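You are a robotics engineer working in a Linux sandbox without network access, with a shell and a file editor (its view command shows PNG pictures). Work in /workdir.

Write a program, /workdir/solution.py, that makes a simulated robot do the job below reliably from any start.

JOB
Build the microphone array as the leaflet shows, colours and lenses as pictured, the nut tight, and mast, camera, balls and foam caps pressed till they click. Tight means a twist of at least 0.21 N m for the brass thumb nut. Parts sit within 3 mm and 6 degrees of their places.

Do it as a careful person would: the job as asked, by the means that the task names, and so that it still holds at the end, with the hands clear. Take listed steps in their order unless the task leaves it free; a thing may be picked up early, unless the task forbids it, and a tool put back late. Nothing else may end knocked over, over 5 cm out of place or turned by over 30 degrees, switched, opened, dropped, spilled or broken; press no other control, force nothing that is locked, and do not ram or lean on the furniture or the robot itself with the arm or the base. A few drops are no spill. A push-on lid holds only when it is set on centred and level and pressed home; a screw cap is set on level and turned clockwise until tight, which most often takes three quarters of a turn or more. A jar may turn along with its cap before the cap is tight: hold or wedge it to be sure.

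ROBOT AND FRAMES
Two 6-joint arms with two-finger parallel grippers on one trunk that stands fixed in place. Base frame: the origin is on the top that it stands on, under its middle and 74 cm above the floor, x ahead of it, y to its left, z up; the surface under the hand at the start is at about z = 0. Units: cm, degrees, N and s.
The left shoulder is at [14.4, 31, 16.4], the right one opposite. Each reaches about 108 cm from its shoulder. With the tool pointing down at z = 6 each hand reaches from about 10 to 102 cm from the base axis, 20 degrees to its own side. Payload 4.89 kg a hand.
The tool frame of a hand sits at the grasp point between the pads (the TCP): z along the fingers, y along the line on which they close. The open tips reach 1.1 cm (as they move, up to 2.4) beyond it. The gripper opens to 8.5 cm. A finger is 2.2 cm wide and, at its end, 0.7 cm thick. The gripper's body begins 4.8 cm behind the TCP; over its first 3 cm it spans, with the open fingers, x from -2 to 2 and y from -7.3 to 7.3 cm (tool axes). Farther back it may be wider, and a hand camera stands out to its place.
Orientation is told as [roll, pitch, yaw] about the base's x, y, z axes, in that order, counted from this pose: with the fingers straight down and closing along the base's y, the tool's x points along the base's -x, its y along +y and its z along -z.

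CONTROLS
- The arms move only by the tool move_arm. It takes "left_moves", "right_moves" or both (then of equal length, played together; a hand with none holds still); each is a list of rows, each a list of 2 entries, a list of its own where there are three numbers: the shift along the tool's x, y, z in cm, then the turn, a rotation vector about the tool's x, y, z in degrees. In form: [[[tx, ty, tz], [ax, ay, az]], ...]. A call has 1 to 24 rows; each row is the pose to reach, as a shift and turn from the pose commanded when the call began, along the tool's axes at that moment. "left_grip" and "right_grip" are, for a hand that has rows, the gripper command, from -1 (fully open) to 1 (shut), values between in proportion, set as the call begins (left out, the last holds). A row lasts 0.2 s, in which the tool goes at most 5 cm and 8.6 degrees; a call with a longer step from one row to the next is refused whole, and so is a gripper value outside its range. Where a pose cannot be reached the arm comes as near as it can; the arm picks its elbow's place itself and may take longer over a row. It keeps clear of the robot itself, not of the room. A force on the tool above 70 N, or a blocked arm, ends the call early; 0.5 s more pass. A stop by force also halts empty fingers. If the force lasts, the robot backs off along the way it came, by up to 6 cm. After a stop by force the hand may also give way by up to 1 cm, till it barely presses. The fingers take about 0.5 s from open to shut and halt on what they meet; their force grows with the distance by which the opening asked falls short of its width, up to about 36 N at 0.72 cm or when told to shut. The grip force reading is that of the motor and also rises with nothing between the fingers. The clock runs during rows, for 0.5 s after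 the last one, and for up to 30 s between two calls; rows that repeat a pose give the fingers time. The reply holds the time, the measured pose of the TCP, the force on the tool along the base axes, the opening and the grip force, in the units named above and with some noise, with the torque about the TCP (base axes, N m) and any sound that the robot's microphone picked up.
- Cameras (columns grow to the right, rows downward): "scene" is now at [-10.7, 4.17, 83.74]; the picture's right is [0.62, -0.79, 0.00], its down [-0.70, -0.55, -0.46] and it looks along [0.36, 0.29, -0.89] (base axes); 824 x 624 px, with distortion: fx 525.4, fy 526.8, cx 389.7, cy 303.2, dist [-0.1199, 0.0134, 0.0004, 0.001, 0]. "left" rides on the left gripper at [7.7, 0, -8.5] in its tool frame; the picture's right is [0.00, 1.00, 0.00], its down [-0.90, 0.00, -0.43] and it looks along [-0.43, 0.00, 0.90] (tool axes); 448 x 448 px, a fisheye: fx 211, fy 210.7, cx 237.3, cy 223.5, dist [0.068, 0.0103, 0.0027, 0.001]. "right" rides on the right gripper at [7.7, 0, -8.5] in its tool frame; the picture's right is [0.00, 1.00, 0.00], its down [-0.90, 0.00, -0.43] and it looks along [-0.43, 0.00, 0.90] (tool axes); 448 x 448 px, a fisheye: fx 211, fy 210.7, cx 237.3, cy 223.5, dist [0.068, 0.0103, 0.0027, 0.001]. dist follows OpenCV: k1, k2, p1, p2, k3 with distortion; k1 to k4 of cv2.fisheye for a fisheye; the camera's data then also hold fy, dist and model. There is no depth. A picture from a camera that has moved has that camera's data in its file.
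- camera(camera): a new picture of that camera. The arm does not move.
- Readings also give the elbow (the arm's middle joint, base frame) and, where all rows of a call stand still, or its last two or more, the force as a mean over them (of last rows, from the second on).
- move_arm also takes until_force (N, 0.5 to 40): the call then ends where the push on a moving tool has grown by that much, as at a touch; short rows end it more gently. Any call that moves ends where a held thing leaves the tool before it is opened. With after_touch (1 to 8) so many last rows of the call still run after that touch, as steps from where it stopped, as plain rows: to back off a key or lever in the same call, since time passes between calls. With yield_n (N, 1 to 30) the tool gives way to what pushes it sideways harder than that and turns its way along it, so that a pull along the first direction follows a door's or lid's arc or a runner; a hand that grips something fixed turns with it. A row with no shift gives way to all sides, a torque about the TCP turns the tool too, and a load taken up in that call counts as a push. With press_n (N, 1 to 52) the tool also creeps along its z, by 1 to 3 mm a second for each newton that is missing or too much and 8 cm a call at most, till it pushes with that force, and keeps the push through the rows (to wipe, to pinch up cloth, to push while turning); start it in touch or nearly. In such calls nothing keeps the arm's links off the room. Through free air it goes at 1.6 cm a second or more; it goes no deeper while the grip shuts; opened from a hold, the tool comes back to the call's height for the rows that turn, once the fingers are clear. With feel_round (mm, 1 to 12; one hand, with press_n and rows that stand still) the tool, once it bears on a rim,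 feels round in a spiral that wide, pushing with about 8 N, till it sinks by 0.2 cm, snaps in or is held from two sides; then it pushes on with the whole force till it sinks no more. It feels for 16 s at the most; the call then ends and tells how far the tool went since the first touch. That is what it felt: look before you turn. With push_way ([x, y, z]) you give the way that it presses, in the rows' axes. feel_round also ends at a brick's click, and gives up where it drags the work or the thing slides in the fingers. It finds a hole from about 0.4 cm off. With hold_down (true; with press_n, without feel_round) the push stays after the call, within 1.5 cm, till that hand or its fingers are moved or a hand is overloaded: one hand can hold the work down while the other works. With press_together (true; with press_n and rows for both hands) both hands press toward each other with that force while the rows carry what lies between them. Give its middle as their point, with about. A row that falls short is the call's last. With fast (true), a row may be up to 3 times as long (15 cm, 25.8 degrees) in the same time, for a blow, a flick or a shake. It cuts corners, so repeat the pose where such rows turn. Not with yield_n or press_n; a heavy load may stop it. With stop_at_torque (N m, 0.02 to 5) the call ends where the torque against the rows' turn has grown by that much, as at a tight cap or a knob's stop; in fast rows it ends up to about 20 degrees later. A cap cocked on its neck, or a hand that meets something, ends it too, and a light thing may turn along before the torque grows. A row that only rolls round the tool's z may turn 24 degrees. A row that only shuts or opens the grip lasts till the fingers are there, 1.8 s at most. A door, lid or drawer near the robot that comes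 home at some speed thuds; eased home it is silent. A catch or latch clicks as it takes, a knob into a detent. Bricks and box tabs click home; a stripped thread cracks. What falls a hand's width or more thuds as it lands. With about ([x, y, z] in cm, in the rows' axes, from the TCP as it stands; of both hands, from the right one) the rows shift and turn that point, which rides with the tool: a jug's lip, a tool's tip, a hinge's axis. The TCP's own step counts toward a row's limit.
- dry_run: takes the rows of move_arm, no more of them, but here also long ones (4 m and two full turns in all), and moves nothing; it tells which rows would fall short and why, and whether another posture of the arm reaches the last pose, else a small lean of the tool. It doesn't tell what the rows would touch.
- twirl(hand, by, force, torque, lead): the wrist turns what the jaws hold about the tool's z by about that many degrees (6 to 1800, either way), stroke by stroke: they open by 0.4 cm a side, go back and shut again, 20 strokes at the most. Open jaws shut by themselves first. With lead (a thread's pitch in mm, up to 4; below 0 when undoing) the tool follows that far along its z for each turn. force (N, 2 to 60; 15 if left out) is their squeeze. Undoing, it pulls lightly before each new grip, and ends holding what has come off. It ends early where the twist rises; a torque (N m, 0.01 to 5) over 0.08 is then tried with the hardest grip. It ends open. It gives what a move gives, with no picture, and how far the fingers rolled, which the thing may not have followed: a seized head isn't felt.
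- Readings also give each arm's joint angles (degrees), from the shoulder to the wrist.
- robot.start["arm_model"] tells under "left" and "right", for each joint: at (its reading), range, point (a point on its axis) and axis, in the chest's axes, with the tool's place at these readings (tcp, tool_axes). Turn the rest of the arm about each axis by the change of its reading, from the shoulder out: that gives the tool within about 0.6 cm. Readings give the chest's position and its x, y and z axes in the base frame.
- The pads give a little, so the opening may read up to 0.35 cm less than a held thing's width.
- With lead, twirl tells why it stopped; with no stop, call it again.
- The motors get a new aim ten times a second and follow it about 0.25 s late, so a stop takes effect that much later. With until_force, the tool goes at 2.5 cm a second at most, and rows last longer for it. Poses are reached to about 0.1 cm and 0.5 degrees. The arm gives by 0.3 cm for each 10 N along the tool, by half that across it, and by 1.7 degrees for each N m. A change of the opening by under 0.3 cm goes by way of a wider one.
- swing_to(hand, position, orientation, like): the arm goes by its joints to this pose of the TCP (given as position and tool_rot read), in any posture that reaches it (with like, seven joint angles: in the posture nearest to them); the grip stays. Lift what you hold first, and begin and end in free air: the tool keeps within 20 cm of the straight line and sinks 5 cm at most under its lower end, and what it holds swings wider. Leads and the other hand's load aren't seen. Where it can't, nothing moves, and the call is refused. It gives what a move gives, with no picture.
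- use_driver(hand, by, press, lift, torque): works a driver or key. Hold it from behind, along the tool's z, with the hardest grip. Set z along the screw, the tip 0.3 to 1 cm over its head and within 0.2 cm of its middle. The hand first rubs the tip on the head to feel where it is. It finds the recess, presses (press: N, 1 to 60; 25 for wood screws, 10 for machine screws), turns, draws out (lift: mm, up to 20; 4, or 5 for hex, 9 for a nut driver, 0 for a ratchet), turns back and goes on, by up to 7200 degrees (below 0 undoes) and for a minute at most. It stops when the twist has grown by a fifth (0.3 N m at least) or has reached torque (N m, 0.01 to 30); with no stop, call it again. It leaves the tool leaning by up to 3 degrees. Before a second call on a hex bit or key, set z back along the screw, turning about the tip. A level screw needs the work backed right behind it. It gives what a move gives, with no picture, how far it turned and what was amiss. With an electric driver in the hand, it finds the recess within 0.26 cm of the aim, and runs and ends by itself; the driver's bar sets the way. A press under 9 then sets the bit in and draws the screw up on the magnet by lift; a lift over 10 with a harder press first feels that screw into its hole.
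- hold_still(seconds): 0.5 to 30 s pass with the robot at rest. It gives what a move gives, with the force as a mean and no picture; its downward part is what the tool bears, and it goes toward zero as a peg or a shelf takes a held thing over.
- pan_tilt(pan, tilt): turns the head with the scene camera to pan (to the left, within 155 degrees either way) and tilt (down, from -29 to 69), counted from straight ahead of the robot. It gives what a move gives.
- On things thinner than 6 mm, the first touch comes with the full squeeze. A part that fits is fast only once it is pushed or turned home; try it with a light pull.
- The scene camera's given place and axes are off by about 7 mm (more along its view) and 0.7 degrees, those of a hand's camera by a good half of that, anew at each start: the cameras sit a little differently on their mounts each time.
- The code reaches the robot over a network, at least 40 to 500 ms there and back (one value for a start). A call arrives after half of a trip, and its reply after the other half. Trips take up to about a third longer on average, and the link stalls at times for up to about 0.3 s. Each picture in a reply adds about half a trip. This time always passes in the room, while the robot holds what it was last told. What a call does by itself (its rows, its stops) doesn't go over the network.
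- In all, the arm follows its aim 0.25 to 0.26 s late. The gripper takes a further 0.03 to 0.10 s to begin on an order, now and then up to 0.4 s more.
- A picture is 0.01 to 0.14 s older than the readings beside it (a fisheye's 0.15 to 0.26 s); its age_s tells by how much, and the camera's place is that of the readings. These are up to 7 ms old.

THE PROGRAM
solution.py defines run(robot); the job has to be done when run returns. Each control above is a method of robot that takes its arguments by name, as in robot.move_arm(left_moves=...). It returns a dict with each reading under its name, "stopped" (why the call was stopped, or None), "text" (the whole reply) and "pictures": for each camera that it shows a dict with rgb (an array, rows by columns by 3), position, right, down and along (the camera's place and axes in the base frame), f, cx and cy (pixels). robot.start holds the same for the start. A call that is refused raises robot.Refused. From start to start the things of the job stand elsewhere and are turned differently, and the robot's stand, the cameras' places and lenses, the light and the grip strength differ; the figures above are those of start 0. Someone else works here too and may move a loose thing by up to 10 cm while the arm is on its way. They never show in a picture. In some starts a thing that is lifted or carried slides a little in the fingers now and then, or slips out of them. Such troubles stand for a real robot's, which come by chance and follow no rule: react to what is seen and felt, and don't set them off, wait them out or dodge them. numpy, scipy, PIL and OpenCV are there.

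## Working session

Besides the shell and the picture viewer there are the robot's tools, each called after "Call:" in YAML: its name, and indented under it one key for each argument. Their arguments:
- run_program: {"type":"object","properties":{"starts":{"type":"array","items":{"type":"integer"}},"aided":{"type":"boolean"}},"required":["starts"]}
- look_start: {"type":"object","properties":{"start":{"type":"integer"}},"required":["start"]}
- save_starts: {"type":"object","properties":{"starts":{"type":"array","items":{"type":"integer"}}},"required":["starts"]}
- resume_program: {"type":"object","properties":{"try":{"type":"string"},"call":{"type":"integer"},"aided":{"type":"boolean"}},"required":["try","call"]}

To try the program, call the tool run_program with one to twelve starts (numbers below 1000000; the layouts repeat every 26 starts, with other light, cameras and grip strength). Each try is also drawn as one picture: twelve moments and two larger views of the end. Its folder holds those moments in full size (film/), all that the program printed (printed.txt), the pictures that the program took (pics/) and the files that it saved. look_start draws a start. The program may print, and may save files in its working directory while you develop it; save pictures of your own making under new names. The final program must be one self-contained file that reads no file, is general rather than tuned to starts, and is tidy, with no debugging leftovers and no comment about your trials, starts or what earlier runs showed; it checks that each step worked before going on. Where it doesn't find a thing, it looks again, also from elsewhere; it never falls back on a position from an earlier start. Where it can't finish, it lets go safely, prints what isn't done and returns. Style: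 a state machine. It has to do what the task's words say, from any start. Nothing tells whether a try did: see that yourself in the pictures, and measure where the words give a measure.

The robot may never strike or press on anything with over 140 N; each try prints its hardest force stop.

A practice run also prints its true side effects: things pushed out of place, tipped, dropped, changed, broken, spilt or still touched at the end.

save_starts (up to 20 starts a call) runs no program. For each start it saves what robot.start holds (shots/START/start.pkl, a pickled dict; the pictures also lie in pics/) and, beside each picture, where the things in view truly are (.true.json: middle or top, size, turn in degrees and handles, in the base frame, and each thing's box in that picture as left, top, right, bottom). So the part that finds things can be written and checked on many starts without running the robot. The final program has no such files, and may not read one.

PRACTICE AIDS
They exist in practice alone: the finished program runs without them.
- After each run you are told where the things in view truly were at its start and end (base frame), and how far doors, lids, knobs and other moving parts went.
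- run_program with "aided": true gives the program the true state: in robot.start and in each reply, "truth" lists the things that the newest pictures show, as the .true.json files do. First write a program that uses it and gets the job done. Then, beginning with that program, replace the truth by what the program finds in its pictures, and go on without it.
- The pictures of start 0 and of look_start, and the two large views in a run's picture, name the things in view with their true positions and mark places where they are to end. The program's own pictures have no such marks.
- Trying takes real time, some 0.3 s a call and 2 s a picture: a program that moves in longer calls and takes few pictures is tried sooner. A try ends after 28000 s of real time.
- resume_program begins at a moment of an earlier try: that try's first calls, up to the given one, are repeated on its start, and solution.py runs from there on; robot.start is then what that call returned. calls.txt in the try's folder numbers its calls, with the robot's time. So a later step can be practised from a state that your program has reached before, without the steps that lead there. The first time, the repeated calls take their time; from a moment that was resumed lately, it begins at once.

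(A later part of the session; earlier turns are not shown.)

```bash
cd /workdir && cat src/50_build.py
```

```text
# ---------------------------------------------------------------- the job

OVERHEAD = 36.0
PARKS = {
    "left": (pointing_down((-2, 86, 48), 130), pointing_down((12, 8, 64), -55)),
    "right": (pointing_down((30, -55, 48), 0),),
}
OVERVIEWS = {"left": ((34, 62, 20), (32, 42, 170)), "right": ((46, -8, 0), (46, -12, 170))}
SURVEYS = {
    "left": ((32, 62, 20), (32, 79, 0), (28, 74, 160), (22, 76, 90), (12, 78, 60), (20, 76, -40)),
    "right": ((48, 6, 0), (34, 0, 0), (22, 4, 30), (32, 18, 0), (22, 20, 100), (20, 26, 160), (31, 34, 0), (28, 38, -80)),
}
CALIBRATION = ((4, 0, 24, 0), (-2, 0, 14, -90), (-4, 2, 16, 110), (4, 3, 12, 20))
MOST_TROUBLES, MOST_GRIPS, MOST_SEARCHES, MOST_STATES = 10, 10, 4, 900
TWIST, PITCH = 0.3, 0.125


class Builder:
    """The state machine: each state is a method that does one thing and returns the next state."""

    def __init__(self, robot):
        readings = dict(robot.start)
        self.robot = robot
        self.left, self.right = Arm(robot, "left", readings), Arm(robot, "right", readings)
        self.scene = Scene(self.left.pillar + self.right.pillar + HEAD_PILLAR)
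        self.steps, self.arm, self.station = list(STEPS), self.right, None
        self.part = self.grip = self.hold = self.seat = None
        self.relay, self.work_lost, self.left_undone = False, False, []
        self.begin_step()

    def begin_step(self):
        self.troubles = self.searches = self.gripped = self.misses = 0
        self.failed, self.lost_at = [], None

    def run(self):
        state = self.get_bearings
        for _ in range(MOST_STATES):
            try:
                state = state()
            except (Trouble, self.robot.Refused) as trouble:
                print(f"{state.__name__}: {trouble}")
                self.troubles += 1
                state = self.recover if self.troubles < MOST_TROUBLES else None
            if state is None:
                break
        self.finish()

    # ------------------------------------------------------------ getting about

    @property
    def step(self):
        return self.steps[0]

    def other(self, arm):
        return self.left if arm is self.right else self.right

    def nearer_arm(self, part):
        return self.left if part.middle[1] > self.left.shoulder[1] + 6 else self.right

    def surroundings(self, arm, without=None, other_pose=None):
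        other = self.other(arm)
        return Surroundings(arm, self.scene.blocks(without), other, other_pose or other.pose)

    def load(self, arm):
        """Points of the held part in the tool frame."""
        if self.hold is None or arm is not self.arm:
            return None
        hull = self.part.kind.shape.hull
        return self.hold.apply(hull[:: 1 + len(hull) // 250])

    def travel(self, arm, goal, opening=None, onward=()):
        """Go to a pose by a clear way, if there is one and the poses onward can be reached from there."""
        heavy = self.hold is not None and self.part.kind.name == "base"
        widest = max(arm.opening, opening or 0)
        legs = self.surroundings(arm).route(goal, widest, self.load(arm), 1.6 if heavy else 4.2)
        if legs is None or not arm.can_follow([pose for leg in legs for pose in leg], onward):
            return False
        for leg in legs:
            arm.follow(leg, opening)
        return True

    def park(self, arm, goal):
        """Move an arm out of the other's way, over the front of the robot if the way there is long."""
        if np.linalg.norm(arm.pose.p - goal.p) < 2 or self.travel(arm, goal):
            return
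        for side in (0, -20, 20):
            between = pointing_down(arm.shoulder + 38 * heading(side + 25 * arm.sign) + 28 * UP, 25 * arm.sign)
            if self.travel(arm, between) and self.travel(arm, goal):
                return
        raise Trouble(f"the {arm.side} arm finds no way to stand aside")

    def park_for(self, arm):
        """Where the other arm waits while this one works; the base lies close under the left shoulder."""
        parks = PARKS[self.other(arm).side]
        return parks[0] if self.scene.named("base", "fitted") else parks[-1]

    def take_over(self, arm):
        """Make an arm the working one, with the other out of its way."""
        if arm is self.arm and np.linalg.norm(self.other(arm).pose.p - self.park_for(arm).p) > 2:
            self.park(arm, PARKS[arm.side][0])
        self.park(self.other(arm), self.park_for(arm))
        self.arm = arm

    def view_from(self, arm, place, yaw):
        """Take a picture from a place, or from near it if there is no room; a list of one view or none."""
        for rise, swing in itertools.product((0, 6, 12), (0, 45, -45, 90, -90, 180)):
            goal = pointing_down(np.add(place, rise * UP), yaw + swing)
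            if self.surroundings(arm).gaps(goal, FULL_OPENING).min() > 2.5 and self.travel(arm, goal, FULL_OPENING):
                return [arm.look()]
        return []

    def views_round(self, place, spread, height, swing=0):
        """Pictures of a place from three sides, with the camera at a distance to the side of it."""
        yaws = np.array([0, 120, -120]) + self.arm.posture(self.arm.pose).swivel + swing
        stands = [([*(place + (8 - spread) * heading(yaw))[:2], height], yaw) for yaw in yaws]
        return [view for stand in stands for view in self.view_from(self.arm, *stand)]

    def survey(self, arm):
        self.take_over(arm)
        return [view for x, y, yaw in SURVEYS[arm.side] for view in self.view_from(arm, (x, y, 22), yaw)]

    def free_spots(self, reach, arms):
        """Spots with bare table round them that the arms reach with ease."""
        spots, bare = self.scene.free_table
        roomy = [(spot, room) for spot, room in zip(spots, bare) if room > reach and in_work_area(spot)]
        return [
            (spot, room)
            for spot, room in roomy
            if all(28 < arm.posture(pointing_down(spot + z * UP)).stretch < 72 for arm in arms for z in (3, 16))
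        ]

    # ------------------------------------------------------------ looking round

    def get_bearings(self):
        """From above everything, find the leaflet and a free spot to build on."""
        views, arms = [], (self.left, self.right)
        self.scene.leaflet = [Block(Pose([52, 40, 14]), (22, 35, 14))]
        for arm in arms:
            arm.rise(max(0, OVERHEAD - arm.pose.p[2]))
        for arm in reversed(arms):
            for x, y, yaw in OVERVIEWS[arm.side]:
                views += self.view_from(arm, (x - 2 * self.troubles, y, OVERHEAD), yaw + 25 * self.troubles)
            self.park(self.right, PARKS["right"][0])
        self.arm = self.left
        if not views or not self.scene.find_leaflet(views):
            raise Trouble("the leaflet was not seen")
        self.scene.chart_table(views)
        spots = self.free_spots(9.0, arms)
        if not spots:
            raise Trouble("no room to build was seen")
        self.station = standing(max(spots, key=lambda spot: spot[1])[0])
        self.scene.fence_off(self.station.p)
        return self.take_stock

    def take_stock(self):
        """Measure how each hand camera sits, then find all parts."""
        views = []
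        for arm in (self.left, self.right):
            seen = self.survey(arm) if arm is self.left else []
            self.take_over(arm)
            close = []
            for x, y, z, yaw in CALIBRATION:
                close += self.view_from(arm, self.station.p + [x, y, z], yaw + 30 * self.troubles)
            mounting, misfit = calibrate(close, arm.mounting) if len(close) > 2 else (None, np.inf)
            if misfit > 0.06:
                raise Trouble(f"the {arm.side} camera could not be calibrated")
            arm.mounting = mounting
            for view in seen:
                view.remount(mounting)
            views += seen + close + (self.survey(arm) if arm is self.right else [])
        high = [view for view in views if view.eye[2] > 28]
        self.scene.find_leaflet(high)
        self.scene.review(high)
        self.scene.chart_table(high)
        return self.choose_station

    def choose_station(self):
        """Choose the spot for the base at which the arms have most room for all the steps."""
        base = next(iter(self.scene.named("base", "loose")), None)
        room = Room([WALL, *HEAD_PILLAR, *self.scene.blocks(base)])
        work = set()
        for step in STEPS:
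            grasp = step.seat.p + (KIT[step.name].pinch + CROSS_HEIGHT * (step.frame == "cross")) * UP
            work |= {(self.nearer_arm(part), tuple(grasp)) for part in self.scene.named(step.name, "loose")}

        def merit(station):
            tools = [(arm, pointing_down(station.apply(grasp))) for arm, grasp in work]
            balls = [np.r_[arm.posture(tool).balls(), tool.apply(HAND_BALLS[3:7, :3])] for arm, tool in tools]
            elbow_room = min((room.gaps(points, LINK_RADIUS).min() for points in balls), default=0)
            return 2 * min(elbow_room, 3) + room.gaps(station.apply(PLATE_RIM), 1.5).min() - 0.05 * station.p[0]

        stations = [standing(spot, -90) for spot, _ in self.free_spots(8.4, (self.left, self.right))]
        stations = [station for station in stations if room.gaps(station.p[None] + UP, 9.0).min() > 0]
        if not stations:
            raise Trouble("no room to build was seen")
        self.station = max(stations, key=merit)
        self.begin_step()
        return self.choose

    def search(self):
        """Look for the part that is due: round the place where it was last known, then everywhere."""
        self.searches += 1
        if self.searches > MOST_SEARCHES:
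            print(f"search: no {self.step.name} can be found or reached")
            return None
        if self.searches > 1:
            self.scene.fallen.add(KIT[self.step.name])
        if self.lost_at is not None and self.searches < 3:
            views = self.views_round(self.lost_at, *((7, 20, 0), (16, 20, 60))[self.searches - 1])
        else:
            views = self.survey(self.arm) + self.survey(self.other(self.arm))
        if views:
            self.scene.review(views)
        return self.search if KIT[self.step.name] in self.scene.lacking() and self.searches < 2 else self.choose

    def find_work(self):
        """Find what is built so far anew, by its topmost flat part."""
        guide = (self.scene.named("cross", "fitted") or self.scene.named("base", "fitted"))[0]
        views = self.views_round(guide.pose.p, 5, 18 + guide.top, 40 * self.troubles)
        rest, room = Pose(guide.pose.p * UP), Room(self.scene.pillars)
        found = sightings(Chart(views), guide.kind, rest, room) if views else []
        if not found:
            raise Trouble(f"the {guide.kind.name} was not found")
        self.move_work(max(found, key=lambda sighting: sighting[0])[1].pose * guide.pose.inverse())
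        self.work_lost = False
        return self.choose

    def move_work(self, change):
        self.station = change * self.station
        for part in self.scene.parts:
            if part.state == "fitted":
                part.pose = change * part.pose

    # ------------------------------------------------------------ taking a part

    def seats(self):
        """The poses in which the part that is due fits on its seat."""
        step = self.step
        frame = self.station if step.frame == "station" else self.scene.named(step.frame, "fitted")[0].pose
        yaws = range(0, 360, {0: 15, 90: 90}.get(KIT[step.name].period, 360))
        return [frame * step.seat * standing((0, 0, 0), yaw) for yaw in yaws]

    def stopovers(self, hold):
        """Poses on free table nearby in which the part may be put down for a new grip."""
        part, kind = self.part, self.part.kind
        rests = [kind.resting()]
        if part.pose.tilt > 135:
            rests = [kind.resting(90, side - bearing(hold.R[1])) for side in (-90, 90)]
        turned = [standing((0, 0, 0), yaw) * rest for rest in rests for yaw in range(0, 360, 30)]
        extents = [np.abs(rest.apply(kind.shape.hull)[:, :2]).max() + 0.8 for rest in turned]
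        outline = kind.shape.hull[:: 1 + len(kind.shape.hull) // 60]
        room, surroundings = Room(self.scene.blocks(part)), self.surroundings(self.arm, part)
        near = (self.arm.pose if self.hold else part.pose).p
        spots, found = [], []
        for spot, bare in sorted(self.free_spots(min(extents), [self.arm]), key=lambda spot: np.linalg.norm(spot[0] - near)):
            retake = pointing_down(spot + 3 * UP, self.arm.posture(pointing_down(spot)).swivel)
            crowded = room.gaps(spot[None] + UP, 5.0).min() < 3 or surroundings.gaps(retake, 5.0).min() < 2.5
            if crowded or any(np.linalg.norm(spot - other) < 6 for other in spots):
                continue
            poses = [rest.shifted(spot) for rest, extent in zip(turned, extents) if extent < bare]
            poses = [pose for pose in poses if room.gaps(pose.apply(outline)).min() > 2]
            spots, found = spots + [spot] * bool(poses), found + poses
            if len(spots) == 3:
                break
        return found

    def perches(self):
        """Poses on the nut nearby for a cross that lies flat: from there the fingers get a deep hold of it."""
        part = self.part
        if part.kind.name != "cross" or part.middle[2] > 1 or self.gripped > 3:
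            return []
        nuts = [nut for nut in self.scene.named("nut", "loose") if np.linalg.norm(nut.middle - part.middle) < 32]
        poses = [standing([*nut.middle[:2], nut.top], yaw) for nut in nuts if not nut.lying for yaw in range(0, 360, 15)]
        room = self.surroundings(self.arm, part).for_load
        return [pose for pose in poses if room.gaps(pose.apply(CROSS.hull[::5]) + 2.2 * UP).min() > 2]

    def placings(self, hold, width, relay):
        surroundings, opening = self.surroundings(self.arm, self.part), min(FULL_OPENING, width + 1.0)
        if relay and self.step.name != "base":
            perched = placings(self.perches(), hold, opening, surroundings, None, MOST_LEAN)
            return perched or placings(self.stopovers(hold), hold, opening, surroundings, None, MOST_LEAN)
        most_lean = {"nut": 1.5, "cross": 15}.get(self.step.name, MOST_LEAN)
        return placings(self.seats(), hold, opening, surroundings, self.station.p, most_lean)

    def choose(self):
        """Choose the part and the arm for the step that is due."""
        if not self.steps:
            return None
        if self.work_lost:
            return self.find_work
        if self.gripped >= MOST_GRIPS:
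            print(f"choose: the {self.step.name} has been taken too often")
            return None
        options = []
        for leans in (LEANS[:1], LEANS):
            for part, arm in itertools.product(self.scene.named(self.step.name, "loose"), (self.left, self.right)):
                found = grips(part, self.surroundings(arm, part, self.park_for(arm)), leans)
                penalty = 1.5 * (arm is not self.nearer_arm(part)) + 4 * self.failed.count((part, arm))
                options += [(grip.cost + penalty, part, arm) for grip in found[:1]]
            if options and min(option[0] for option in options) < 1.0:
                break
        if not options:
            return self.search
        _, self.part, arm = min(options, key=lambda option: option[0])
        self.take_over(arm)
        return self.approach

    def hover(self, grip):
        """The pose over a grip at which the fingertips are well above the part."""
        entry = grip.way_in[0]
        tips = entry.apply([0, 0, tip_reach(grip.opening)])[2]
        return entry.shifted(max(self.part.top + 2.6 - tips, 4.0 if self.part.kind.shape.reach > 15 else 0) * UP)

    def approach(self):
        """Go over the part with the best grip that also lets it be put in place."""
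        arm, part = self.arm, self.part
        surroundings = self.surroundings(arm, part)
        found = grips(part, surroundings, LEANS[:1])
        if not found or found[0].cost > 0.8 or self.troubles:
            found = grips(part, surroundings, LEANS)
        reachable = functools.cache(lambda grip: arm.can_reach(grip.way_in))
        for self.relay in (True, False) if self.perches() else (False, True):
            for grip in filter(reachable, (grip for grip in found[:80] if self.relay or not grip.makeshift)):
                fits = self.placings(grip.tool.inverse() * part.pose, grip.width, self.relay)
                if fits and self.travel(arm, self.hover(grip), grip.opening, grip.way_in):
                    self.grip = grip
                    return self.sight
        self.failed.append((part, arm))
        raise Trouble(f"there is no way to take the {part.kind.name}")

    def sight(self):
        """Look at the part from close by and correct the grip; plan anew if things have moved."""
        arm, part, kind = self.arm, self.part, self.part.kind
        view, known = arm.look(), set(self.scene.parts)
        fit = fit_shape([view], kind.shape, part.pose, part.free, 0.5, 6)
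        seen = Part(kind, fit.pose)
        if fit.support < 0.52 - 0.17 * seen.likeness(view) or not seen.shows_in(view):
            self.lose(part.middle)
            raise Trouble(f"the {kind.name} is not where it was")
        change = fit.pose * part.pose.inverse()
        part.pose = fit.pose
        self.scene.review([view])
        self.grip.tool = change * self.grip.tool
        if set(self.scene.parts) != known or self.surroundings(arm, part).gaps(self.grip.tool, self.grip.opening).min() < 0:
            raise Trouble(f"things near the {kind.name} have moved")
        return self.take

    def lose(self, place):
        """Forget the part in hand or in view; it is to be looked for round a place."""
        self.scene.parts.remove(self.part)
        if self.gripped:
            self.scene.fallen.add(self.part.kind)
        self.hold, self.lost_at, self.searches = None, place, 0

    def take(self):
        """Come down, close the fingers and measure how the part sits in them."""
        arm, part, grip, kind = self.arm, self.part, self.grip, self.part.kind
        self.gripped += 1
        arm.align(self.hover(grip), 0.2)
        met = any(arm.go(pose, 0.5, until_force=6) for pose in grip.way_in)
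        if not met:
            arm.align(grip.tool, 0.15)
            arm.set_opening(0)
        if met or not -0.6 < arm.opening - grip.width < 0.35:
            arm.set_opening(grip.opening)
            self.lose(part.middle)
            raise Trouble(f"the fingers did not get hold of the {kind.name}")
        view, level = arm.look(), standing(grip.tool.p, grip.tool.yaw)
        squeezed = (level.inverse() * arm.pose).p[1] * level.R[:, 1]
        part.pose = part.pose.nudged(np.r_[squeezed, wrap(arm.pose.yaw - level.yaw) * UP])
        if kind.name == "camera" and part.upright and grip.width == kind.width:
            part.pose = face_forward([view], part.pose)
        fit = fit_shape([view], kind.shape, part.pose, (0,), 0.25, basis=level.R)
        self.hold = arm.pose.inverse() * (fit.pose if fit.support > 0.4 else part.pose)
        part.state = "held"
        return self.lift

    # ------------------------------------------------------------ putting it in place

    def over(self, seat, height):
        return (seat * self.hold.inverse()).shifted(height * UP)

    def lift(self):
        arm, name = self.arm, self.step.name
        if name == "base" or (name == "cross" and not self.part.upright):
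            arm.rise(1.2, 0.3)
            arm.follow(self.surroundings(arm).way_up(4.0, arm.opening, self.load(arm)))
        elif "microphone" in name:
            arm.rise(4.0, 0.8)
        else:
            arm.go(self.grip.way_in[0], 0.8)
        return self.carry

    def carry(self):
        """Bring the part over its seat, above all that is built so far, or else over free table."""
        arm, step = self.arm, self.step
        built = max((part.top for part in self.scene.parts if part.state == "fitted"), default=0)
        for self.relay in (self.relay, True):
            for _, seat in self.placings(self.hold, self.grip.width, self.relay)[:8]:
                height = 2.2 if self.relay else max(step.entry + 2.0, built + 0.8 - seat.p[2])
                if self.travel(arm, self.over(seat, height), onward=[self.over(seat, 0)]):
                    self.seat = seat
                    return self.set_down if self.relay or step.name == "base" else self.aim
        raise Trouble(f"there is no way to bring the {step.name}")

    def set_down(self):
        """Stand the part on the table and let go of it."""
        arm, part = self.arm, self.part
        self.lower()
        facing_unknown = part.kind.name == "camera" and not part.upright
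        part.pose = Pose([*(arm.pose * self.hold).p[:2], self.seat.p[2]], self.seat.R)
        self.let_go()
        if facing_unknown:
            self.lose(part.middle)
            return self.search
        fit = fit_shape([arm.look()], part.kind.shape, part.pose, part.free, 0.6, 4)
        if fit.support < 0.45:
            self.lose(part.middle)
            raise Trouble(f"the {part.kind.name} does not stand where it was put")
        part.pose = fit.pose
        return self.next_step if part.kind.name == "base" else self.choose

    def lower(self):
        """Go straight down until the table bears the held part."""
        arm = self.arm
        height = (arm.pose * self.hold).apply(self.part.kind.shape.hull)[:, 2].min()
        if self.part.kind.name != "base":
            arm.go(arm.pose.shifted(-(height + 1.5) * UP), 0.2, until_force=3)
            return
        arm.rise(-height, 0.3)
        for _ in range(8):
            arm.rest()
            if arm.force[2] > -2:
                break
            arm.rise(min(-0.15, 0.03 * arm.force[2]), 0.15)

    def let_go(self):
        arm, part = self.arm, self.part
        if arm.force[2] > 3:
            arm.rise(0.03 * (arm.force[2] - 2), 0.2)
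        arm.set_opening(min(FULL_OPENING, self.grip.width + 1.0))
        self.hold, part.state = None, "loose"
        tips = arm.pose.apply([0, 0, tip_reach(arm.opening)])[2]
        arm.rise(max(part.top + 2.2 - tips, 3.0), 1.0)

    def screens(self, without):
        shown = [(part.kind.shape, part.pose) for part in self.scene.parts if part.state == "fitted" and part is not without]
        return shown + ([(self.part.kind.shape, self.arm.pose * self.hold)] if self.hold else [])

    def measure_hold(self, view):
        """Find out how the part has slid in the fingers; the wide cross may also have tipped."""
        arm, kind = self.arm, self.part.kind
        held, free = arm.pose * self.hold, (0,)
        pinch = standing(held.apply(kind.pinch * UP), arm.pose.yaw)
        if kind.name == "cross":
            tipped = (pinch * Pose(axes=turn([0, angle, 0])) * pinch.inverse() * held for angle in sorted(range(-72, 73, 3), key=abs))
            held, free = max(tipped, key=lambda pose: Part(kind, pose).likeness(view)), (0, 4)
        fit = fit_shape([view], kind.shape, held, free, 0.5, 3, basis=pinch.R)
        self.hold = arm.pose.inverse() * (fit.pose if fit.support > 0.4 else held)

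    def aim(self):
        """Measure where the part and its seat are now."""
        arm, step = self.arm, self.step
        view, guide = arm.look(), self.scene.named(step.guide, "fitted")[0]
        self.measure_hold(view)
        if (arm.pose * self.hold).tilt > 7:
            raise Trouble(f"the {step.name} has tipped in the fingers")
        free = SLIDE if step.guide == "mast" else SLIDE_TURN
        fit = fit_shape([view], guide.kind.shape, guide.pose, free, 0.4, 3, self.screens(guide))
        if fit.support < 0.4 or not Part(guide.kind, fit.pose).shows_in(view, 0.6):
            self.work_lost = True
            raise Trouble(f"the {step.guide} is not where it was")
        change = fit.pose * guide.pose.inverse()
        self.move_work(change)
        self.seat = change * self.seat
        return self.insert

    def height(self):
        return (self.arm.pose * self.hold).p[2] - self.seat.p[2]

    def seated(self):
        return any("snap" in sound for sound in self.arm.sounds) if self.step.clicks else -0.48 < self.height() < 0.25

    def insert(self):
        """Push the part straight down onto its seat; feel round for the way in if it catches on a rim."""
        arm, step = self.arm, self.step
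        arm.sounds.clear()
        if not arm.go(self.over(self.seat, step.entry + 0.5), 0.5, until_force=4):
            arm.align(self.over(self.seat, step.entry + 0.5))
            arm.go(self.over(self.seat, -0.7), 0.15, until_force=4 if step.name == "nut" else 7)
        sag = self.height() - step.entry
        if 0.3 < sag < 1.3 and not self.misses:
            self.hold = arm.pose.inverse() * (arm.pose * self.hold).shifted(-sag * UP)
        elif not self.seated() and 0.2 < self.height() < step.entry + 0.5:
            arm.press(9, feel_round=5)
        if not self.seated() and self.height() < max(0.4, step.entry - 0.2):
            arm.press(12 if step.frame == "cross" else 20, yield_n=2)
        if self.seated():
            return self.tighten if step.name == "nut" else self.release
        self.misses += 1
        if self.misses % 2 == 0:
            raise Trouble(f"the {step.name} stopped {self.height():.2f} cm over its seat")
        arm.rise(step.entry + 2.0 - self.height(), 0.4)
        return self.aim

    def tighten(self):
        """Screw the nut down until the twist has risen; a nut that locks too early is taken off again."""
        arm, axis, turned = self.arm, self.arm.pose.p[:2], 0.0
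        for _ in range(7):
            reply = arm.call("twirl", hand=arm.side, by=720, force=15, lead=10 * PITCH, torque=TWIST)
            turned += abs(reply["fingers rolled"])
            if "torque asked" in (reply["stopped"] or ""):
                break
            arm.align(pointing_down([*axis, arm.pose.p[2]], arm.pose.yaw), 0.1)
        else:
            self.left_undone.append("tightening the nut")
        if turned * PITCH / 360 < THREAD - 0.25:
            arm.call("twirl", hand=arm.side, by=-min(1800, turned + 360), force=15, lead=-10 * PITCH)
            arm.set_opening(0)
            raise Trouble("the nut locked before it was down")
        self.seat = self.seat.shifted(-THREAD * UP)
        return self.release

    def release(self):
        """Let go, draw back and see that the part stays on its seat."""
        part = self.part
        part.pose = self.seat
        self.let_go()
        fit = fit_shape([self.arm.look()], part.kind.shape, part.pose, SLIDE, 0.25, 0, self.screens(part))
        if fit.support < 0.35:
            self.lose(part.middle)
            raise Trouble(f"the {part.kind.name} is not on its seat")
        return self.next_step

    def next_step(self):
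        self.part.state = "fitted"
        self.steps.pop(0)
        self.begin_step()
        return self.choose

    # ------------------------------------------------------------ trouble and the end

    def recover(self):
        """Get clear, then go on from what is still known."""
        arm = self.arm
        if self.hold is not None and arm.opening < self.grip.width - 0.7:
            self.lose(arm.pose.p)
        if self.hold is not None:
            if self.seat is not None and np.linalg.norm(((arm.pose * self.hold).p - self.seat.p)[:2]) < 1.5:
                arm.rise(max(0, self.step.entry + 2.0 - self.height()), 0.4)
            self.relay = True
            return self.carry
        arm.rise(np.clip(14 - arm.pose.p[2], 0, 6), 1.0)
        if not self.scene.parts:
            return self.get_bearings if self.station is None else self.take_stock
        return self.search if self.lost_at is not None and not self.searches else self.choose

    def finish(self):
        """Put down what is still held, take the hands away and tell what is not done."""
        try:
            if self.hold is not None:
                self.lower()
                self.part.pose = self.arm.pose * self.hold
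                self.let_go()
            for arm in (self.arm, self.other(self.arm)):
                self.park(arm, PARKS[arm.side][0])
        except (Trouble, self.robot.Refused) as trouble:
            print(f"finish: {trouble}")
        self.left_undone += [f"fitting the {step.name}" for step in self.steps]
        if self.left_undone:
            print("Not done:", ", ".join(self.left_undone))


def run(robot):
    Builder(robot).run()
```

```bash
cd /workdir && cat src/00_head.py src/30_shapes.py src/32_kinds.py src/35_scene.py
```

```text
"""Builds the microphone array of the leaflet with two arms and their hand cameras."""

import dataclasses
import functools
import heapq
import itertools

import cv2
import numpy as np
from scipy import ndimage, optimize
from scipy.spatial.transform import Rotation, Slerp

# ---------------------------------------------------------------- the kit

PLATE_TOP = 1.2
POSTS = (((-6.0, 0.0), 3.2), ((6.0, 0.0), 4.6), ((0.0, 6.0), 6.0))
SHOE = (0.0, -5.55)
RINGS = {"red": (-6.58, -6.58), "yellow": (6.58, -6.58), "green": (6.58, 6.58), "blue": (-6.58, 6.58)}

BASE = Shape(
    [
        Box(15, 15, 0, PLATE_TOP),
        Box(3.2, 3.2, PLATE_TOP, 3.4),
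        Box(4.0, 2.2, PLATE_TOP, 1.65, SHOE),
        Box(1.55, 0.9, 1.65, 2.4, SHOE),
        *(rod(1.0, PLATE_TOP, top, at) for at, top in POSTS),
        *(rod(0.4, top, top + 0.65, at) for at, top in POSTS),
    ],
    [Box(2.2, 2.2, PLATE_TOP, 3.4)],
    spacing=0.3,
)
CAMERA = Shape([Box(3.2, 2.1, 0, 0.7), RoundedBox(4.75, 2.2, 0.85, 3.4, 0.25), Box(4.15, 0.2, 1.1, 3.1, (0, -1.03))])
BALL = Shape([rod(1.3, 0, 1.1), Sphere(0.95, 1.75)], spacing=0.12)
MAST = Shape([Box(2, 2, 0, 8.45), Box(1.42, 1.42, 8.45, 9.15), rod(0.76, 9.15, 10.55)])
CROSS = Shape(
    [Box(4.2, 4.2, 0, 0.8), *(Box(16, 1.8, 0, 0.8, yaw=yaw) for yaw in (-45, 45))]
    + [rod(3.34, 0, 0.8, at) for at in RINGS.values()],
    [Box(1.5, 1.5, 0, 0.8)] + [rod(2.3, 0, 0.8, at) for at in RINGS.values()],
    spacing=0.3,
)
NUT = Shape([Lathe([(0.95, 0), (0.95, 0.55), (1.47, 0.55), (1.47, 1.5)])], [rod(1.1, 0, 1.5)], spacing=0.15)
MOUNT = Shape([Lathe([(1.0, 0), (1.11, 0.2), (1.11, 0.9), (1.5, 0.9), (1.5, 1.8)])], [rod(1.48, 0, 1.8)], spacing=0.15)
MIC_HEAD = Shape([Lathe([(1.09, 2.9), (1.09, 4.2), (0.69, 4.2), (0.69, 6.2)])], spacing=0.15)
MIC = Shape([rod(1.38, 0, 2.9), *MIC_HEAD.solids], spacing=0.15)
CAP = Shape([rod(2.82, 0, 2.33), Sphere(1.42, 2.33)], spacing=0.15)


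@dataclasses.dataclass(eq=False)
class Kind:
    """A sort of thing: how it looks and how it is gripped.

    marks pairs a tone with points of the thing that show it. period is the turn after which it
    looks the same, 0 if it is round. The fingers close on the point at the height pinch on its
    axis, and their tips go depth beyond that point. tumbles lists the tilts, each with a spin
    about its own axis, in which it may come to rest after a fall.
    """

    name: str
    shape: Shape
    marks: list
    count: int = 1
    period: float = 0.0
    pinch: float = 0.0
    depth: float = 0.0
    width: float = 0.0
    tumbles: tuple = ()
    foot: float = 0.0

    @property
    def tone(self):
        return self.marks[0][0]

    def resting(self, tilt=0.0, spin=0.0):
        """The pose in which it stands or lies on the table with its first marks over the origin."""
        axes = turn([0, tilt, 0]) @ turn([0, 0, spin])
        return Pose([*(-axes @ self.marks[0][1].mean(0))[:2], -(self.shape.hull @ axes.T)[:, 2].min()], axes)


RACK_FLOOR, RACK_TOP, CAMERA_DEPTH, CROSS_ARM = 0.6, 3.5, 2.25, 1.8
LYING, ON_FACE, FLIPPED = (90, 0), (90, 90), (180, 0)
PLATE_RIM = around(lattice((-6.8, 6.8), (-6.8, 6.8), (PLATE_TOP,))[[0, 1, 3, 2]], 2.5)
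BASE_MARKS = [("dark", PLATE_RIM), ("pale", lattice((-1.4, 1.4), (-6.1, -5), (1.65,)))]
CROSS_MARKS = [("pale", np.concatenate([circle(1.4, 0.8, 4, at) for at in ((0, 0), *RINGS.values())]))]
CROSS_MARKS += [(colour, np.outer((0.45, 0.55, 0.65), [*at, 0]) + 0.8 * UP) for colour, at in RINGS.items()]
CAMERA_MARKS = [("grey", lattice((-1.9, -0.7, 0.7, 1.9), (-0.6, 0.6), (3.0,)))]
CAP_MARKS = [("black", np.r_[circle(0.95, 1.2), circle(0.95, 2.5)])]


def microphone(colour):
    marks = [(colour, circle(0.9, 3.6)), (colour, circle(0.9, 3.2)), ("grey", circle(0.3, 6.1, 4))]
    return Kind(f"{colour} microphone", MIC, marks, 1, 0, 3.7, 0.5, 2.2, ((0, 0), LYING, FLIPPED), RACK_FLOOR)


KIT = {
    kind.name: kind
    for kind in (
        Kind("base", BASE, BASE_MARKS, 1, 360, 2.2, 0.8, 8.1),
        Kind("cross", CROSS, CROSS_MARKS, 1, 360, 0.7, 1.4, 4.66),
        Kind("camera", CAMERA, CAMERA_MARKS, 1, 180, 2.1, 1.0, 4.78, (LYING, ON_FACE, FLIPPED)),
        Kind("mast", MAST, [("grey", circle(0.65, 8.6))], 1, 90, 7.0, 1.5, 2.03, (LYING,)),
        Kind("nut", NUT, [("yellow", circle(1.05, 1.3))], 1, 0, 1.05, 0.55, 2.92, ((47, 0), LYING, FLIPPED)),
        Kind("ball", BALL, [("pale", circle(0.45, 1.8, 6))], 3, 0, 1.75, 1.55, 1.8, ((80, 0),)),
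        Kind("mount", MOUNT, [("dark", circle(1.1, 1.6))], 4, 0, 1.35, 0.3, 2.95, ((61, 0), LYING, FLIPPED)),
        Kind("cap", CAP, CAP_MARKS, 4, 0, 1.6, 0.8, 2.9, (LYING,)),
        *(microphone(colour) for colour in RINGS),
    )
}


@dataclasses.dataclass
class Step:
    """Where a part goes: seat counts from the part named frame, and it is aimed by the part named guide.

    The part meets its neighbour at the height entry over its seat.
    """

    name: str
    frame: str
    seat: Pose
    guide: str
    entry: float
    clicks: bool = False


CROSS_HEIGHT, THREAD = 9.7, 0.75
STEPS = (
    Step("base", "station", Pose(), "", 0.0),
    Step("camera", "base", Pose([*SHOE, 1.7]), "base", 0.75, clicks=True),
    *(Step("ball", "base", Pose([*at, top]), "base", 0.65, clicks=True) for at, top in POSTS),
    Step("mast", "base", Pose([0, 0, PLATE_TOP]), "base", 2.2, clicks=True),
    Step("cross", "base", Pose([0, 0, CROSS_HEIGHT]), "mast", 2.05),
    Step("nut", "cross", Pose([0, 0, 0.8 + THREAD]), "cross", 0.5),
    *(Step("mount", "cross", Pose([*at, 0]), "cross", 0.8) for at in RINGS.values()),
    *(Step(f"{colour} microphone", "cross", Pose([*at, -1.0]), "cross", 2.8) for colour, at in RINGS.items()),
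    *(Step("cap", "cross", Pose([*at, 3.2]), "cross", 2.0, clicks=True) for at in RINGS.values()),
)


# ---------------------------------------------------------------- finding things

WORK_AREA = np.array([[-6.0, -30.0], [64.0, 98.0]])
FAR, PROPPED = 4.0, 3.0


class Chart:
    """What several views show on level planes, in a grid over the table below their cameras."""

    def __init__(self, views, cell=0.3):
        self.views, self.cell = views, cell
        eyes = np.array([view.eye for view in views])
        self.spans = np.stack([eyes[:, :2] - 1.2 * eyes[:, 2:], eyes[:, :2] + 1.2 * eyes[:, 2:]], 1)
        self.corner = self.spans.min((0, 1))
        self.size = tuple(np.ceil(np.ptp(self.spans, axis=(0, 1)) / cell).astype(int) + 1)
        self.layers = {}

    def layer(self, tone, height):
        """The share of views that see a tone at each point of a plane; steep and near views count most."""
        key = tone, round(height / 0.4) * 0.4
        if key not in self.layers:
            total, weights = np.zeros(self.size, np.float32), np.full(self.size, 1e-6, np.float32)
            for view, span in zip(self.views, self.spans):
                low, high = ((span - self.corner) / self.cell).astype(int)
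                points = grid_points(self.corner + low * self.cell, high - low, self.cell, key[1])
                pixels, window = view.project(points), np.s_[low[0] : high[0], low[1] : high[1]]
                weight = view.sample(view.clear, pixels) * unit(view.eye - points)[..., 2] ** 6 / view.eye[2] ** 2
                total[window] += weight * view.sample(view.tones[tone], pixels)
                weights[window] += weight
            self.layers[key] = total / weights
        return self.layers[key]

    def peaks(self, terms, yaws, least, apart):
        """Upright poses, best first, at which the weighted tones at the terms' points add up to the least score."""
        pad = 2 + int(max(np.hypot(*points[:, :2].T).max() for _, _, points in terms) / self.cell)
        padded = functools.cache(lambda tone, height: np.pad(self.layer(tone, height), pad))
        best, turned = np.full(self.size, -np.inf, np.float32), np.zeros(self.size)
        for yaw in yaws:
            score = np.zeros(self.size, np.float32)
            for weight, tone, points in terms:
                steps = np.rint(standing((0, 0, 0), yaw).apply(points)[:, :2] / self.cell).astype(int) + pad
                for (row, col), height in zip(steps, points[:, 2].round(1)):
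                    shifted = padded(tone, height)[row : row + self.size[0], col : col + self.size[1]]
                    score += np.float32(weight / len(points)) * shifted
            score = cv2.GaussianBlur(score, (0, 0), 0.8)
            turned[score > best] = yaw
            best = np.maximum(best, score)
        tops = np.argwhere((best > least) & (best == ndimage.maximum_filter(best, int(2 * apart / self.cell))))
        found = [(best[r, c], standing([*(self.corner + self.cell * np.array([r, c])), 0], turned[r, c])) for r, c in tops]
        return sorted(found, key=lambda peak: -peak[0])


@dataclasses.dataclass(eq=False)
class Part:
    """One thing of the kit; its state is loose, held or fitted."""

    kind: Kind
    pose: Pose
    state: str = "loose"

    @property
    def middle(self):
        return self.pose.apply(self.kind.shape.middle)

    @property
    def upright(self):
        return self.pose.tilt < 3

    @property
    def lying(self):
        return 3 <= self.pose.tilt < 135

    @property
    def free(self):
        """The ways in which a fit may move it on the table."""
        return SLIDE_TURN if self.kind.period or self.lying else SLIDE

    @property
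    def marks(self):
        return self.pose.apply(self.kind.marks[0][1])

    @property
    def blocks(self):
        return [block.placed(self.pose) for block in self.kind.shape.blocks]

    @property
    def top(self):
        return self.pose.apply(self.kind.shape.hull)[:, 2].max()

    def likeness(self, view):
        """How much a view shows the part's tones where they should be."""
        return np.mean([tone_share([view], tone, self.pose.apply(points), 0) or 0 for tone, points in self.kind.marks])

    def shows_in(self, view, most_wood=0.3):
        """Whether a view shows the part's tone, or at least not the table's, where the part should be."""
        own, wood = (tone_share([view], tone, self.marks, 0.3) for tone in (self.kind.tone, "wood"))
        return own is not None and (own > 0.5 or wood < most_wood)


def tone_share(views, tone, points, least=0.6):
    """How much the points show a tone in the views that see enough of them, or None if no view does."""
    shares = []
    for view in views:
        seen = view.sees(points)
        if seen.mean() > least:
            shares.append(view.tone_at(tone, points[seen]).mean())
    return float(np.mean(shares)) if shares else None


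def best_views(views, points, count=4):
    """The nearest views that show some of the points."""
    showing = [view for view in views if view.sees(points).mean() > 0.3]
    return sorted(showing, key=lambda view: np.linalg.norm(view.eye - points.mean(0)))[:count]


def propped_fit(views, kind, level):
    """Fit a wide part that may rest aslant on other things, near a level pose."""

    def unlikeness(changes):
        axes, score = turn(changes[3:].T) @ level.R, 0.0
        for (tone, points), view in itertools.product(kind.marks, views):
            placed = np.einsum("nij,mj->nmi", axes, points) + (level.p + changes[:3].T)[:, None]
            score -= np.sqrt(len(points)) * view.sample(view.tones[tone] & view.clear, view.project(placed)).mean(1)
        return score

    bounds = [(-limit, limit) for limit in (3, 3, 4, 36, 36, 15)]
    best = optimize.differential_evolution(unlikeness, bounds, seed=0, polish=False, updating="deferred", vectorized=True)
    return fit_shape(views, kind.shape, level.nudged(best.x), ANY_WAY, 0)


def sightings(chart, kind, rest, room):
    """Parts of a kind that the chart shows in a resting pose where there is room, with the merit of each."""
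    marks = [(tone, rest.apply(points)) for tone, points in kind.marks]
    grown = (rest.apply(kind.shape.hull)[:, None] + circle(0.65, 0, 12)).reshape(-1, 3)
    outline = around(cv2.convexHull(grown[:, :2].astype(np.float32))[:, 0], 0.1)
    outline = outline[np.linspace(0, len(outline), 20, endpoint=False).astype(int)]
    outline = np.c_[outline, np.full(len(outline), marks[0][1][:, 2].mean() - 0.3)]
    terms = [(1 / len(marks), tone, points) for tone, points in marks] + [(-1, kind.tone, outline)]
    lying = Part(kind, rest).lying
    period, step = 360 if lying else kind.period, min(15, 70 / kind.shape.reach)
    swing = 0 if not period else 45 if period == 90 else 15 if lying else step
    peaks = chart.peaks(terms, np.arange(0, period or 1, step), 0.45, 1.2)
    peaks = (peak for peak in peaks if in_work_area(peak[1].p) and room.admits(Part(kind, peak[1] * rest)))
    found = []
    for score, place in itertools.islice(peaks, 2 * kind.count + 4):
        part = Part(kind, place * rest)
        views = best_views(chart.views, part.marks)
        if (tone_share(views, "wood", place.apply(outline), 0.3) or 0) > 0.35:
            guesses = [place * standing((0, 0, 0), yaw) * rest for yaw in range(0, 360 if lying else 1, 30)]
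            fit = max((fit_shape(views, kind.shape, guess, part.free, 0.5, swing) for guess in guesses), key=lambda fit: fit.support)
            if kind.name == "cross" and rest.p[2] == PROPPED:
                fit = propped_fit(views, kind, part.pose)
            if kind.name == "camera" and part.upright:
                facing = face_forward(best_views(chart.views, part.marks, 12), fit.pose)
                fit = fit_shape(views, kind.shape, facing, SLIDE_TURN, 0.2)
            if fit.support > 0.45 and score * fit.support > 0.28:
                found.append((score * fit.support, Part(kind, fit.pose)))
    return found


def face_forward(views, pose):
    """The stereo camera's pose, turned about if the best view of its sides shows the black front on the other one."""
    middle = pose.apply(CAMERA.middle)
    view = max(views, key=lambda view: abs((view.eye - middle) @ pose.R[:, 1]) / np.sum((view.eye - middle) ** 2))
    side = np.sign(pose.inverse().apply(view.eye)[1])
    face = pose.apply(lattice(np.linspace(-1.7, 1.7, 15), (1.12 * side,), np.linspace(1.5, 2.7, 5)))
    black = view.tone_at("unlit", face).mean() > 0.3
    return pose * standing((0, 0, 0), 0 if black == (side < 0) else 180)


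def in_work_area(point):
    return bool(np.all((point[:2] > WORK_AREA[0]) & (point[:2] < WORK_AREA[1])))


class Room:
    """Blocks that things and hands have to keep clear of."""

    def __init__(self, blocks):
        self.places = np.array([block.pose.p for block in blocks])
        self.axes = np.array([block.pose.R for block in blocks])
        self.halves = np.array([block.half for block in blocks], float)
        self.radii = np.array([block.radius for block in blocks])
        self.bounds = np.linalg.norm(self.halves, axis=1) + self.radii

    def gaps(self, points, radii=0.0):
        """The distance from each block to the nearest of the balls, counted up to FAR."""
        middle = points.mean(0)
        spread = (np.linalg.norm(points - middle, axis=1) + radii).max()
        near = np.linalg.norm(self.places - middle, axis=1) < self.bounds + spread + FAR
        local = (points - self.places[near, None]) @ self.axes[near]
        x, y, z = np.moveaxis(np.abs(local) - self.halves[near, None], -1, 0)
        across = corner_distance(x, y) - self.radii[near, None]
        gaps = np.full(len(near), FAR)
        gaps[near] = np.minimum((corner_distance(across, z) - radii).min(1), FAR)
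        return gaps

    def admits(self, part):
        return self.gaps(part.middle[None]).min() > 0.4


def corner_distance(first, second):
    return np.hypot(np.maximum(first, 0), np.maximum(second, 0)) + np.minimum(np.maximum(first, second), 0)


def column(place, radius, height):
    return Block(Pose([*place[:2], height / 2]), (0, 0, height / 2), radius)


class Scene:
    """What is known of the things on the table."""

    def __init__(self, pillars):
        self.pillars, self.parts, self.free_table = pillars, [], None
        self.leaflet, self.rack, self.aside, self.fallen = [], [], [], set()

    def named(self, name, state):
        return [part for part in self.parts if part.kind.name == name and part.state == state]

    def lacking(self):
        return [kind for kind in KIT.values() if sum(part.kind is kind for part in self.parts) < kind.count]

    def blocks(self, without=None):
        placed = [part for part in self.parts if part is not without and part.state != "held"]
        return self.leaflet + self.rack + self.aside + [block for part in placed for block in part.blocks]

    def rests(self, kind):
        """The poses to look for: the one in which a kind is laid out, and all others if one of them may have fallen."""
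        others = [kind.resting(*tumble) for tumble in kind.tumbles] + [Pose(PROPPED * UP)] * (kind.name == "cross")
        return [Pose([0, 0, kind.foot])] + others * (kind in self.fallen)

    def taken(self):
        """The room in which no further part can lie."""
        return Room(self.pillars + self.leaflet + [b for part in self.parts if part.state != "held" for b in part.blocks])

    def find_leaflet(self, views):
        """Find the leaflet by its lower and side edges and block the room that it and its stand take up."""
        lean, along = Pose(axes=turn([0, 28, 0])), np.linspace(-20, 20, 11)
        terms = [
            (1.0, "grey", lean.apply(np.r_[lattice((0,), along, (0.8,)), lattice((0,), (-20.2, 20.2), (3, 6, 9, 12))])),
            (0.5, "wood", lattice((-1.2,), along, (0,))),
            (0.5, "wood", lean.apply(lattice((0,), (-22.5, 22.5), (0, 3, 6)))),
        ]
        peaks = Chart(views, 0.5).peaks(terms, np.arange(-60, 61, 2), 1.55, 10)
        if peaks:
            sheet, stand = Block(lean * Pose([3.2, 0, 15]), (3.5, 21.3, 15)), Block(Pose([16, 0, 8]), (7, 21.3, 8))
            self.leaflet = [block.placed(peaks[0][1]) for block in (sheet, stand)]
        return bool(peaks)

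    def chart_table(self, views):
        """Note, for a grid of spots, half the side of the largest square of bare table round each."""
        chart = Chart(views, 0.5)
        spots, bare = grid_points(chart.corner, chart.size, chart.cell), chart.layer("wood", 0) > 0.6
        for part in self.parts:
            bare |= np.linalg.norm(spots - part.pose.p, axis=-1) < part.kind.shape.reach / 2 + 1.5
        reach = ndimage.distance_transform_cdt(np.pad(bare, 1))[1:-1, 1:-1] * chart.cell
        self.free_table = spots[::3, ::3].reshape(-1, 3), reach[::3, ::3].ravel()

    def fence_off(self, spot):
        """Block the room of whatever stands to the right of the bare table round a spot."""
        spots, bare = self.free_table
        covered = spots[(bare == 0) & (np.abs(spots[:, 0] - spot[0]) < 3) & (spots[:, 1] < spot[1]), 1]
        edge = covered.max(initial=spot[1] - 30) + 1
        self.aside = [Block(Pose([x + 25, edge - 40, 0]), (25, 40, top)) for x, top in ((15, 7), (42, 16), (48, 28))]

    def review(self, views):
        """Forget the loose parts that the views show to be gone, and look in them for all that are lacking."""
        for part in [part for part in self.parts if part.state == "loose"]:
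            steep = [view for view in views if unit(view.eye - part.middle)[2] > 0.72]
            share = tone_share(steep, part.kind.tone, part.marks)
            if share is not None and share < 0.2 and tone_share(steep, "wood", part.marks) > 0.6:
                self.parts.remove(part)
        if not self.lacking():
            return
        chart = Chart(views)
        for kinds in ([KIT["base"]], [KIT["cross"]], KIT.values()):
            room, wanted = self.taken(), [(kind, rest) for kind in kinds if kind in self.lacking() for rest in self.rests(kind)]
            found = [sighting for kind, rest in wanted for sighting in sightings(chart, kind, rest, room)]
            for _, part in sorted(found, key=lambda sighting: -sighting[0]):
                if part.kind in self.lacking() and self.taken().admits(part):
                    self.parts.append(part)
        self.place_rack()

    def place_rack(self):
        """Block the room of the rack, which runs along the microphones that stand in it."""
        feet = [part.pose.p for part in self.parts if part.state == "loose" and 0 < part.pose.p[2] == part.kind.foot]
        along = bearing(max((a - b for a in feet for b in feet), key=np.linalg.norm, default=UP))
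        for foot in feet:
            if not any(np.linalg.norm((block.pose.p - foot)[:2]) < 1 for block in self.rack):
                self.rack.append(Block(standing([*foot[:2], RACK_TOP / 2], along), (2.9, 2.3, RACK_TOP / 2)))
```

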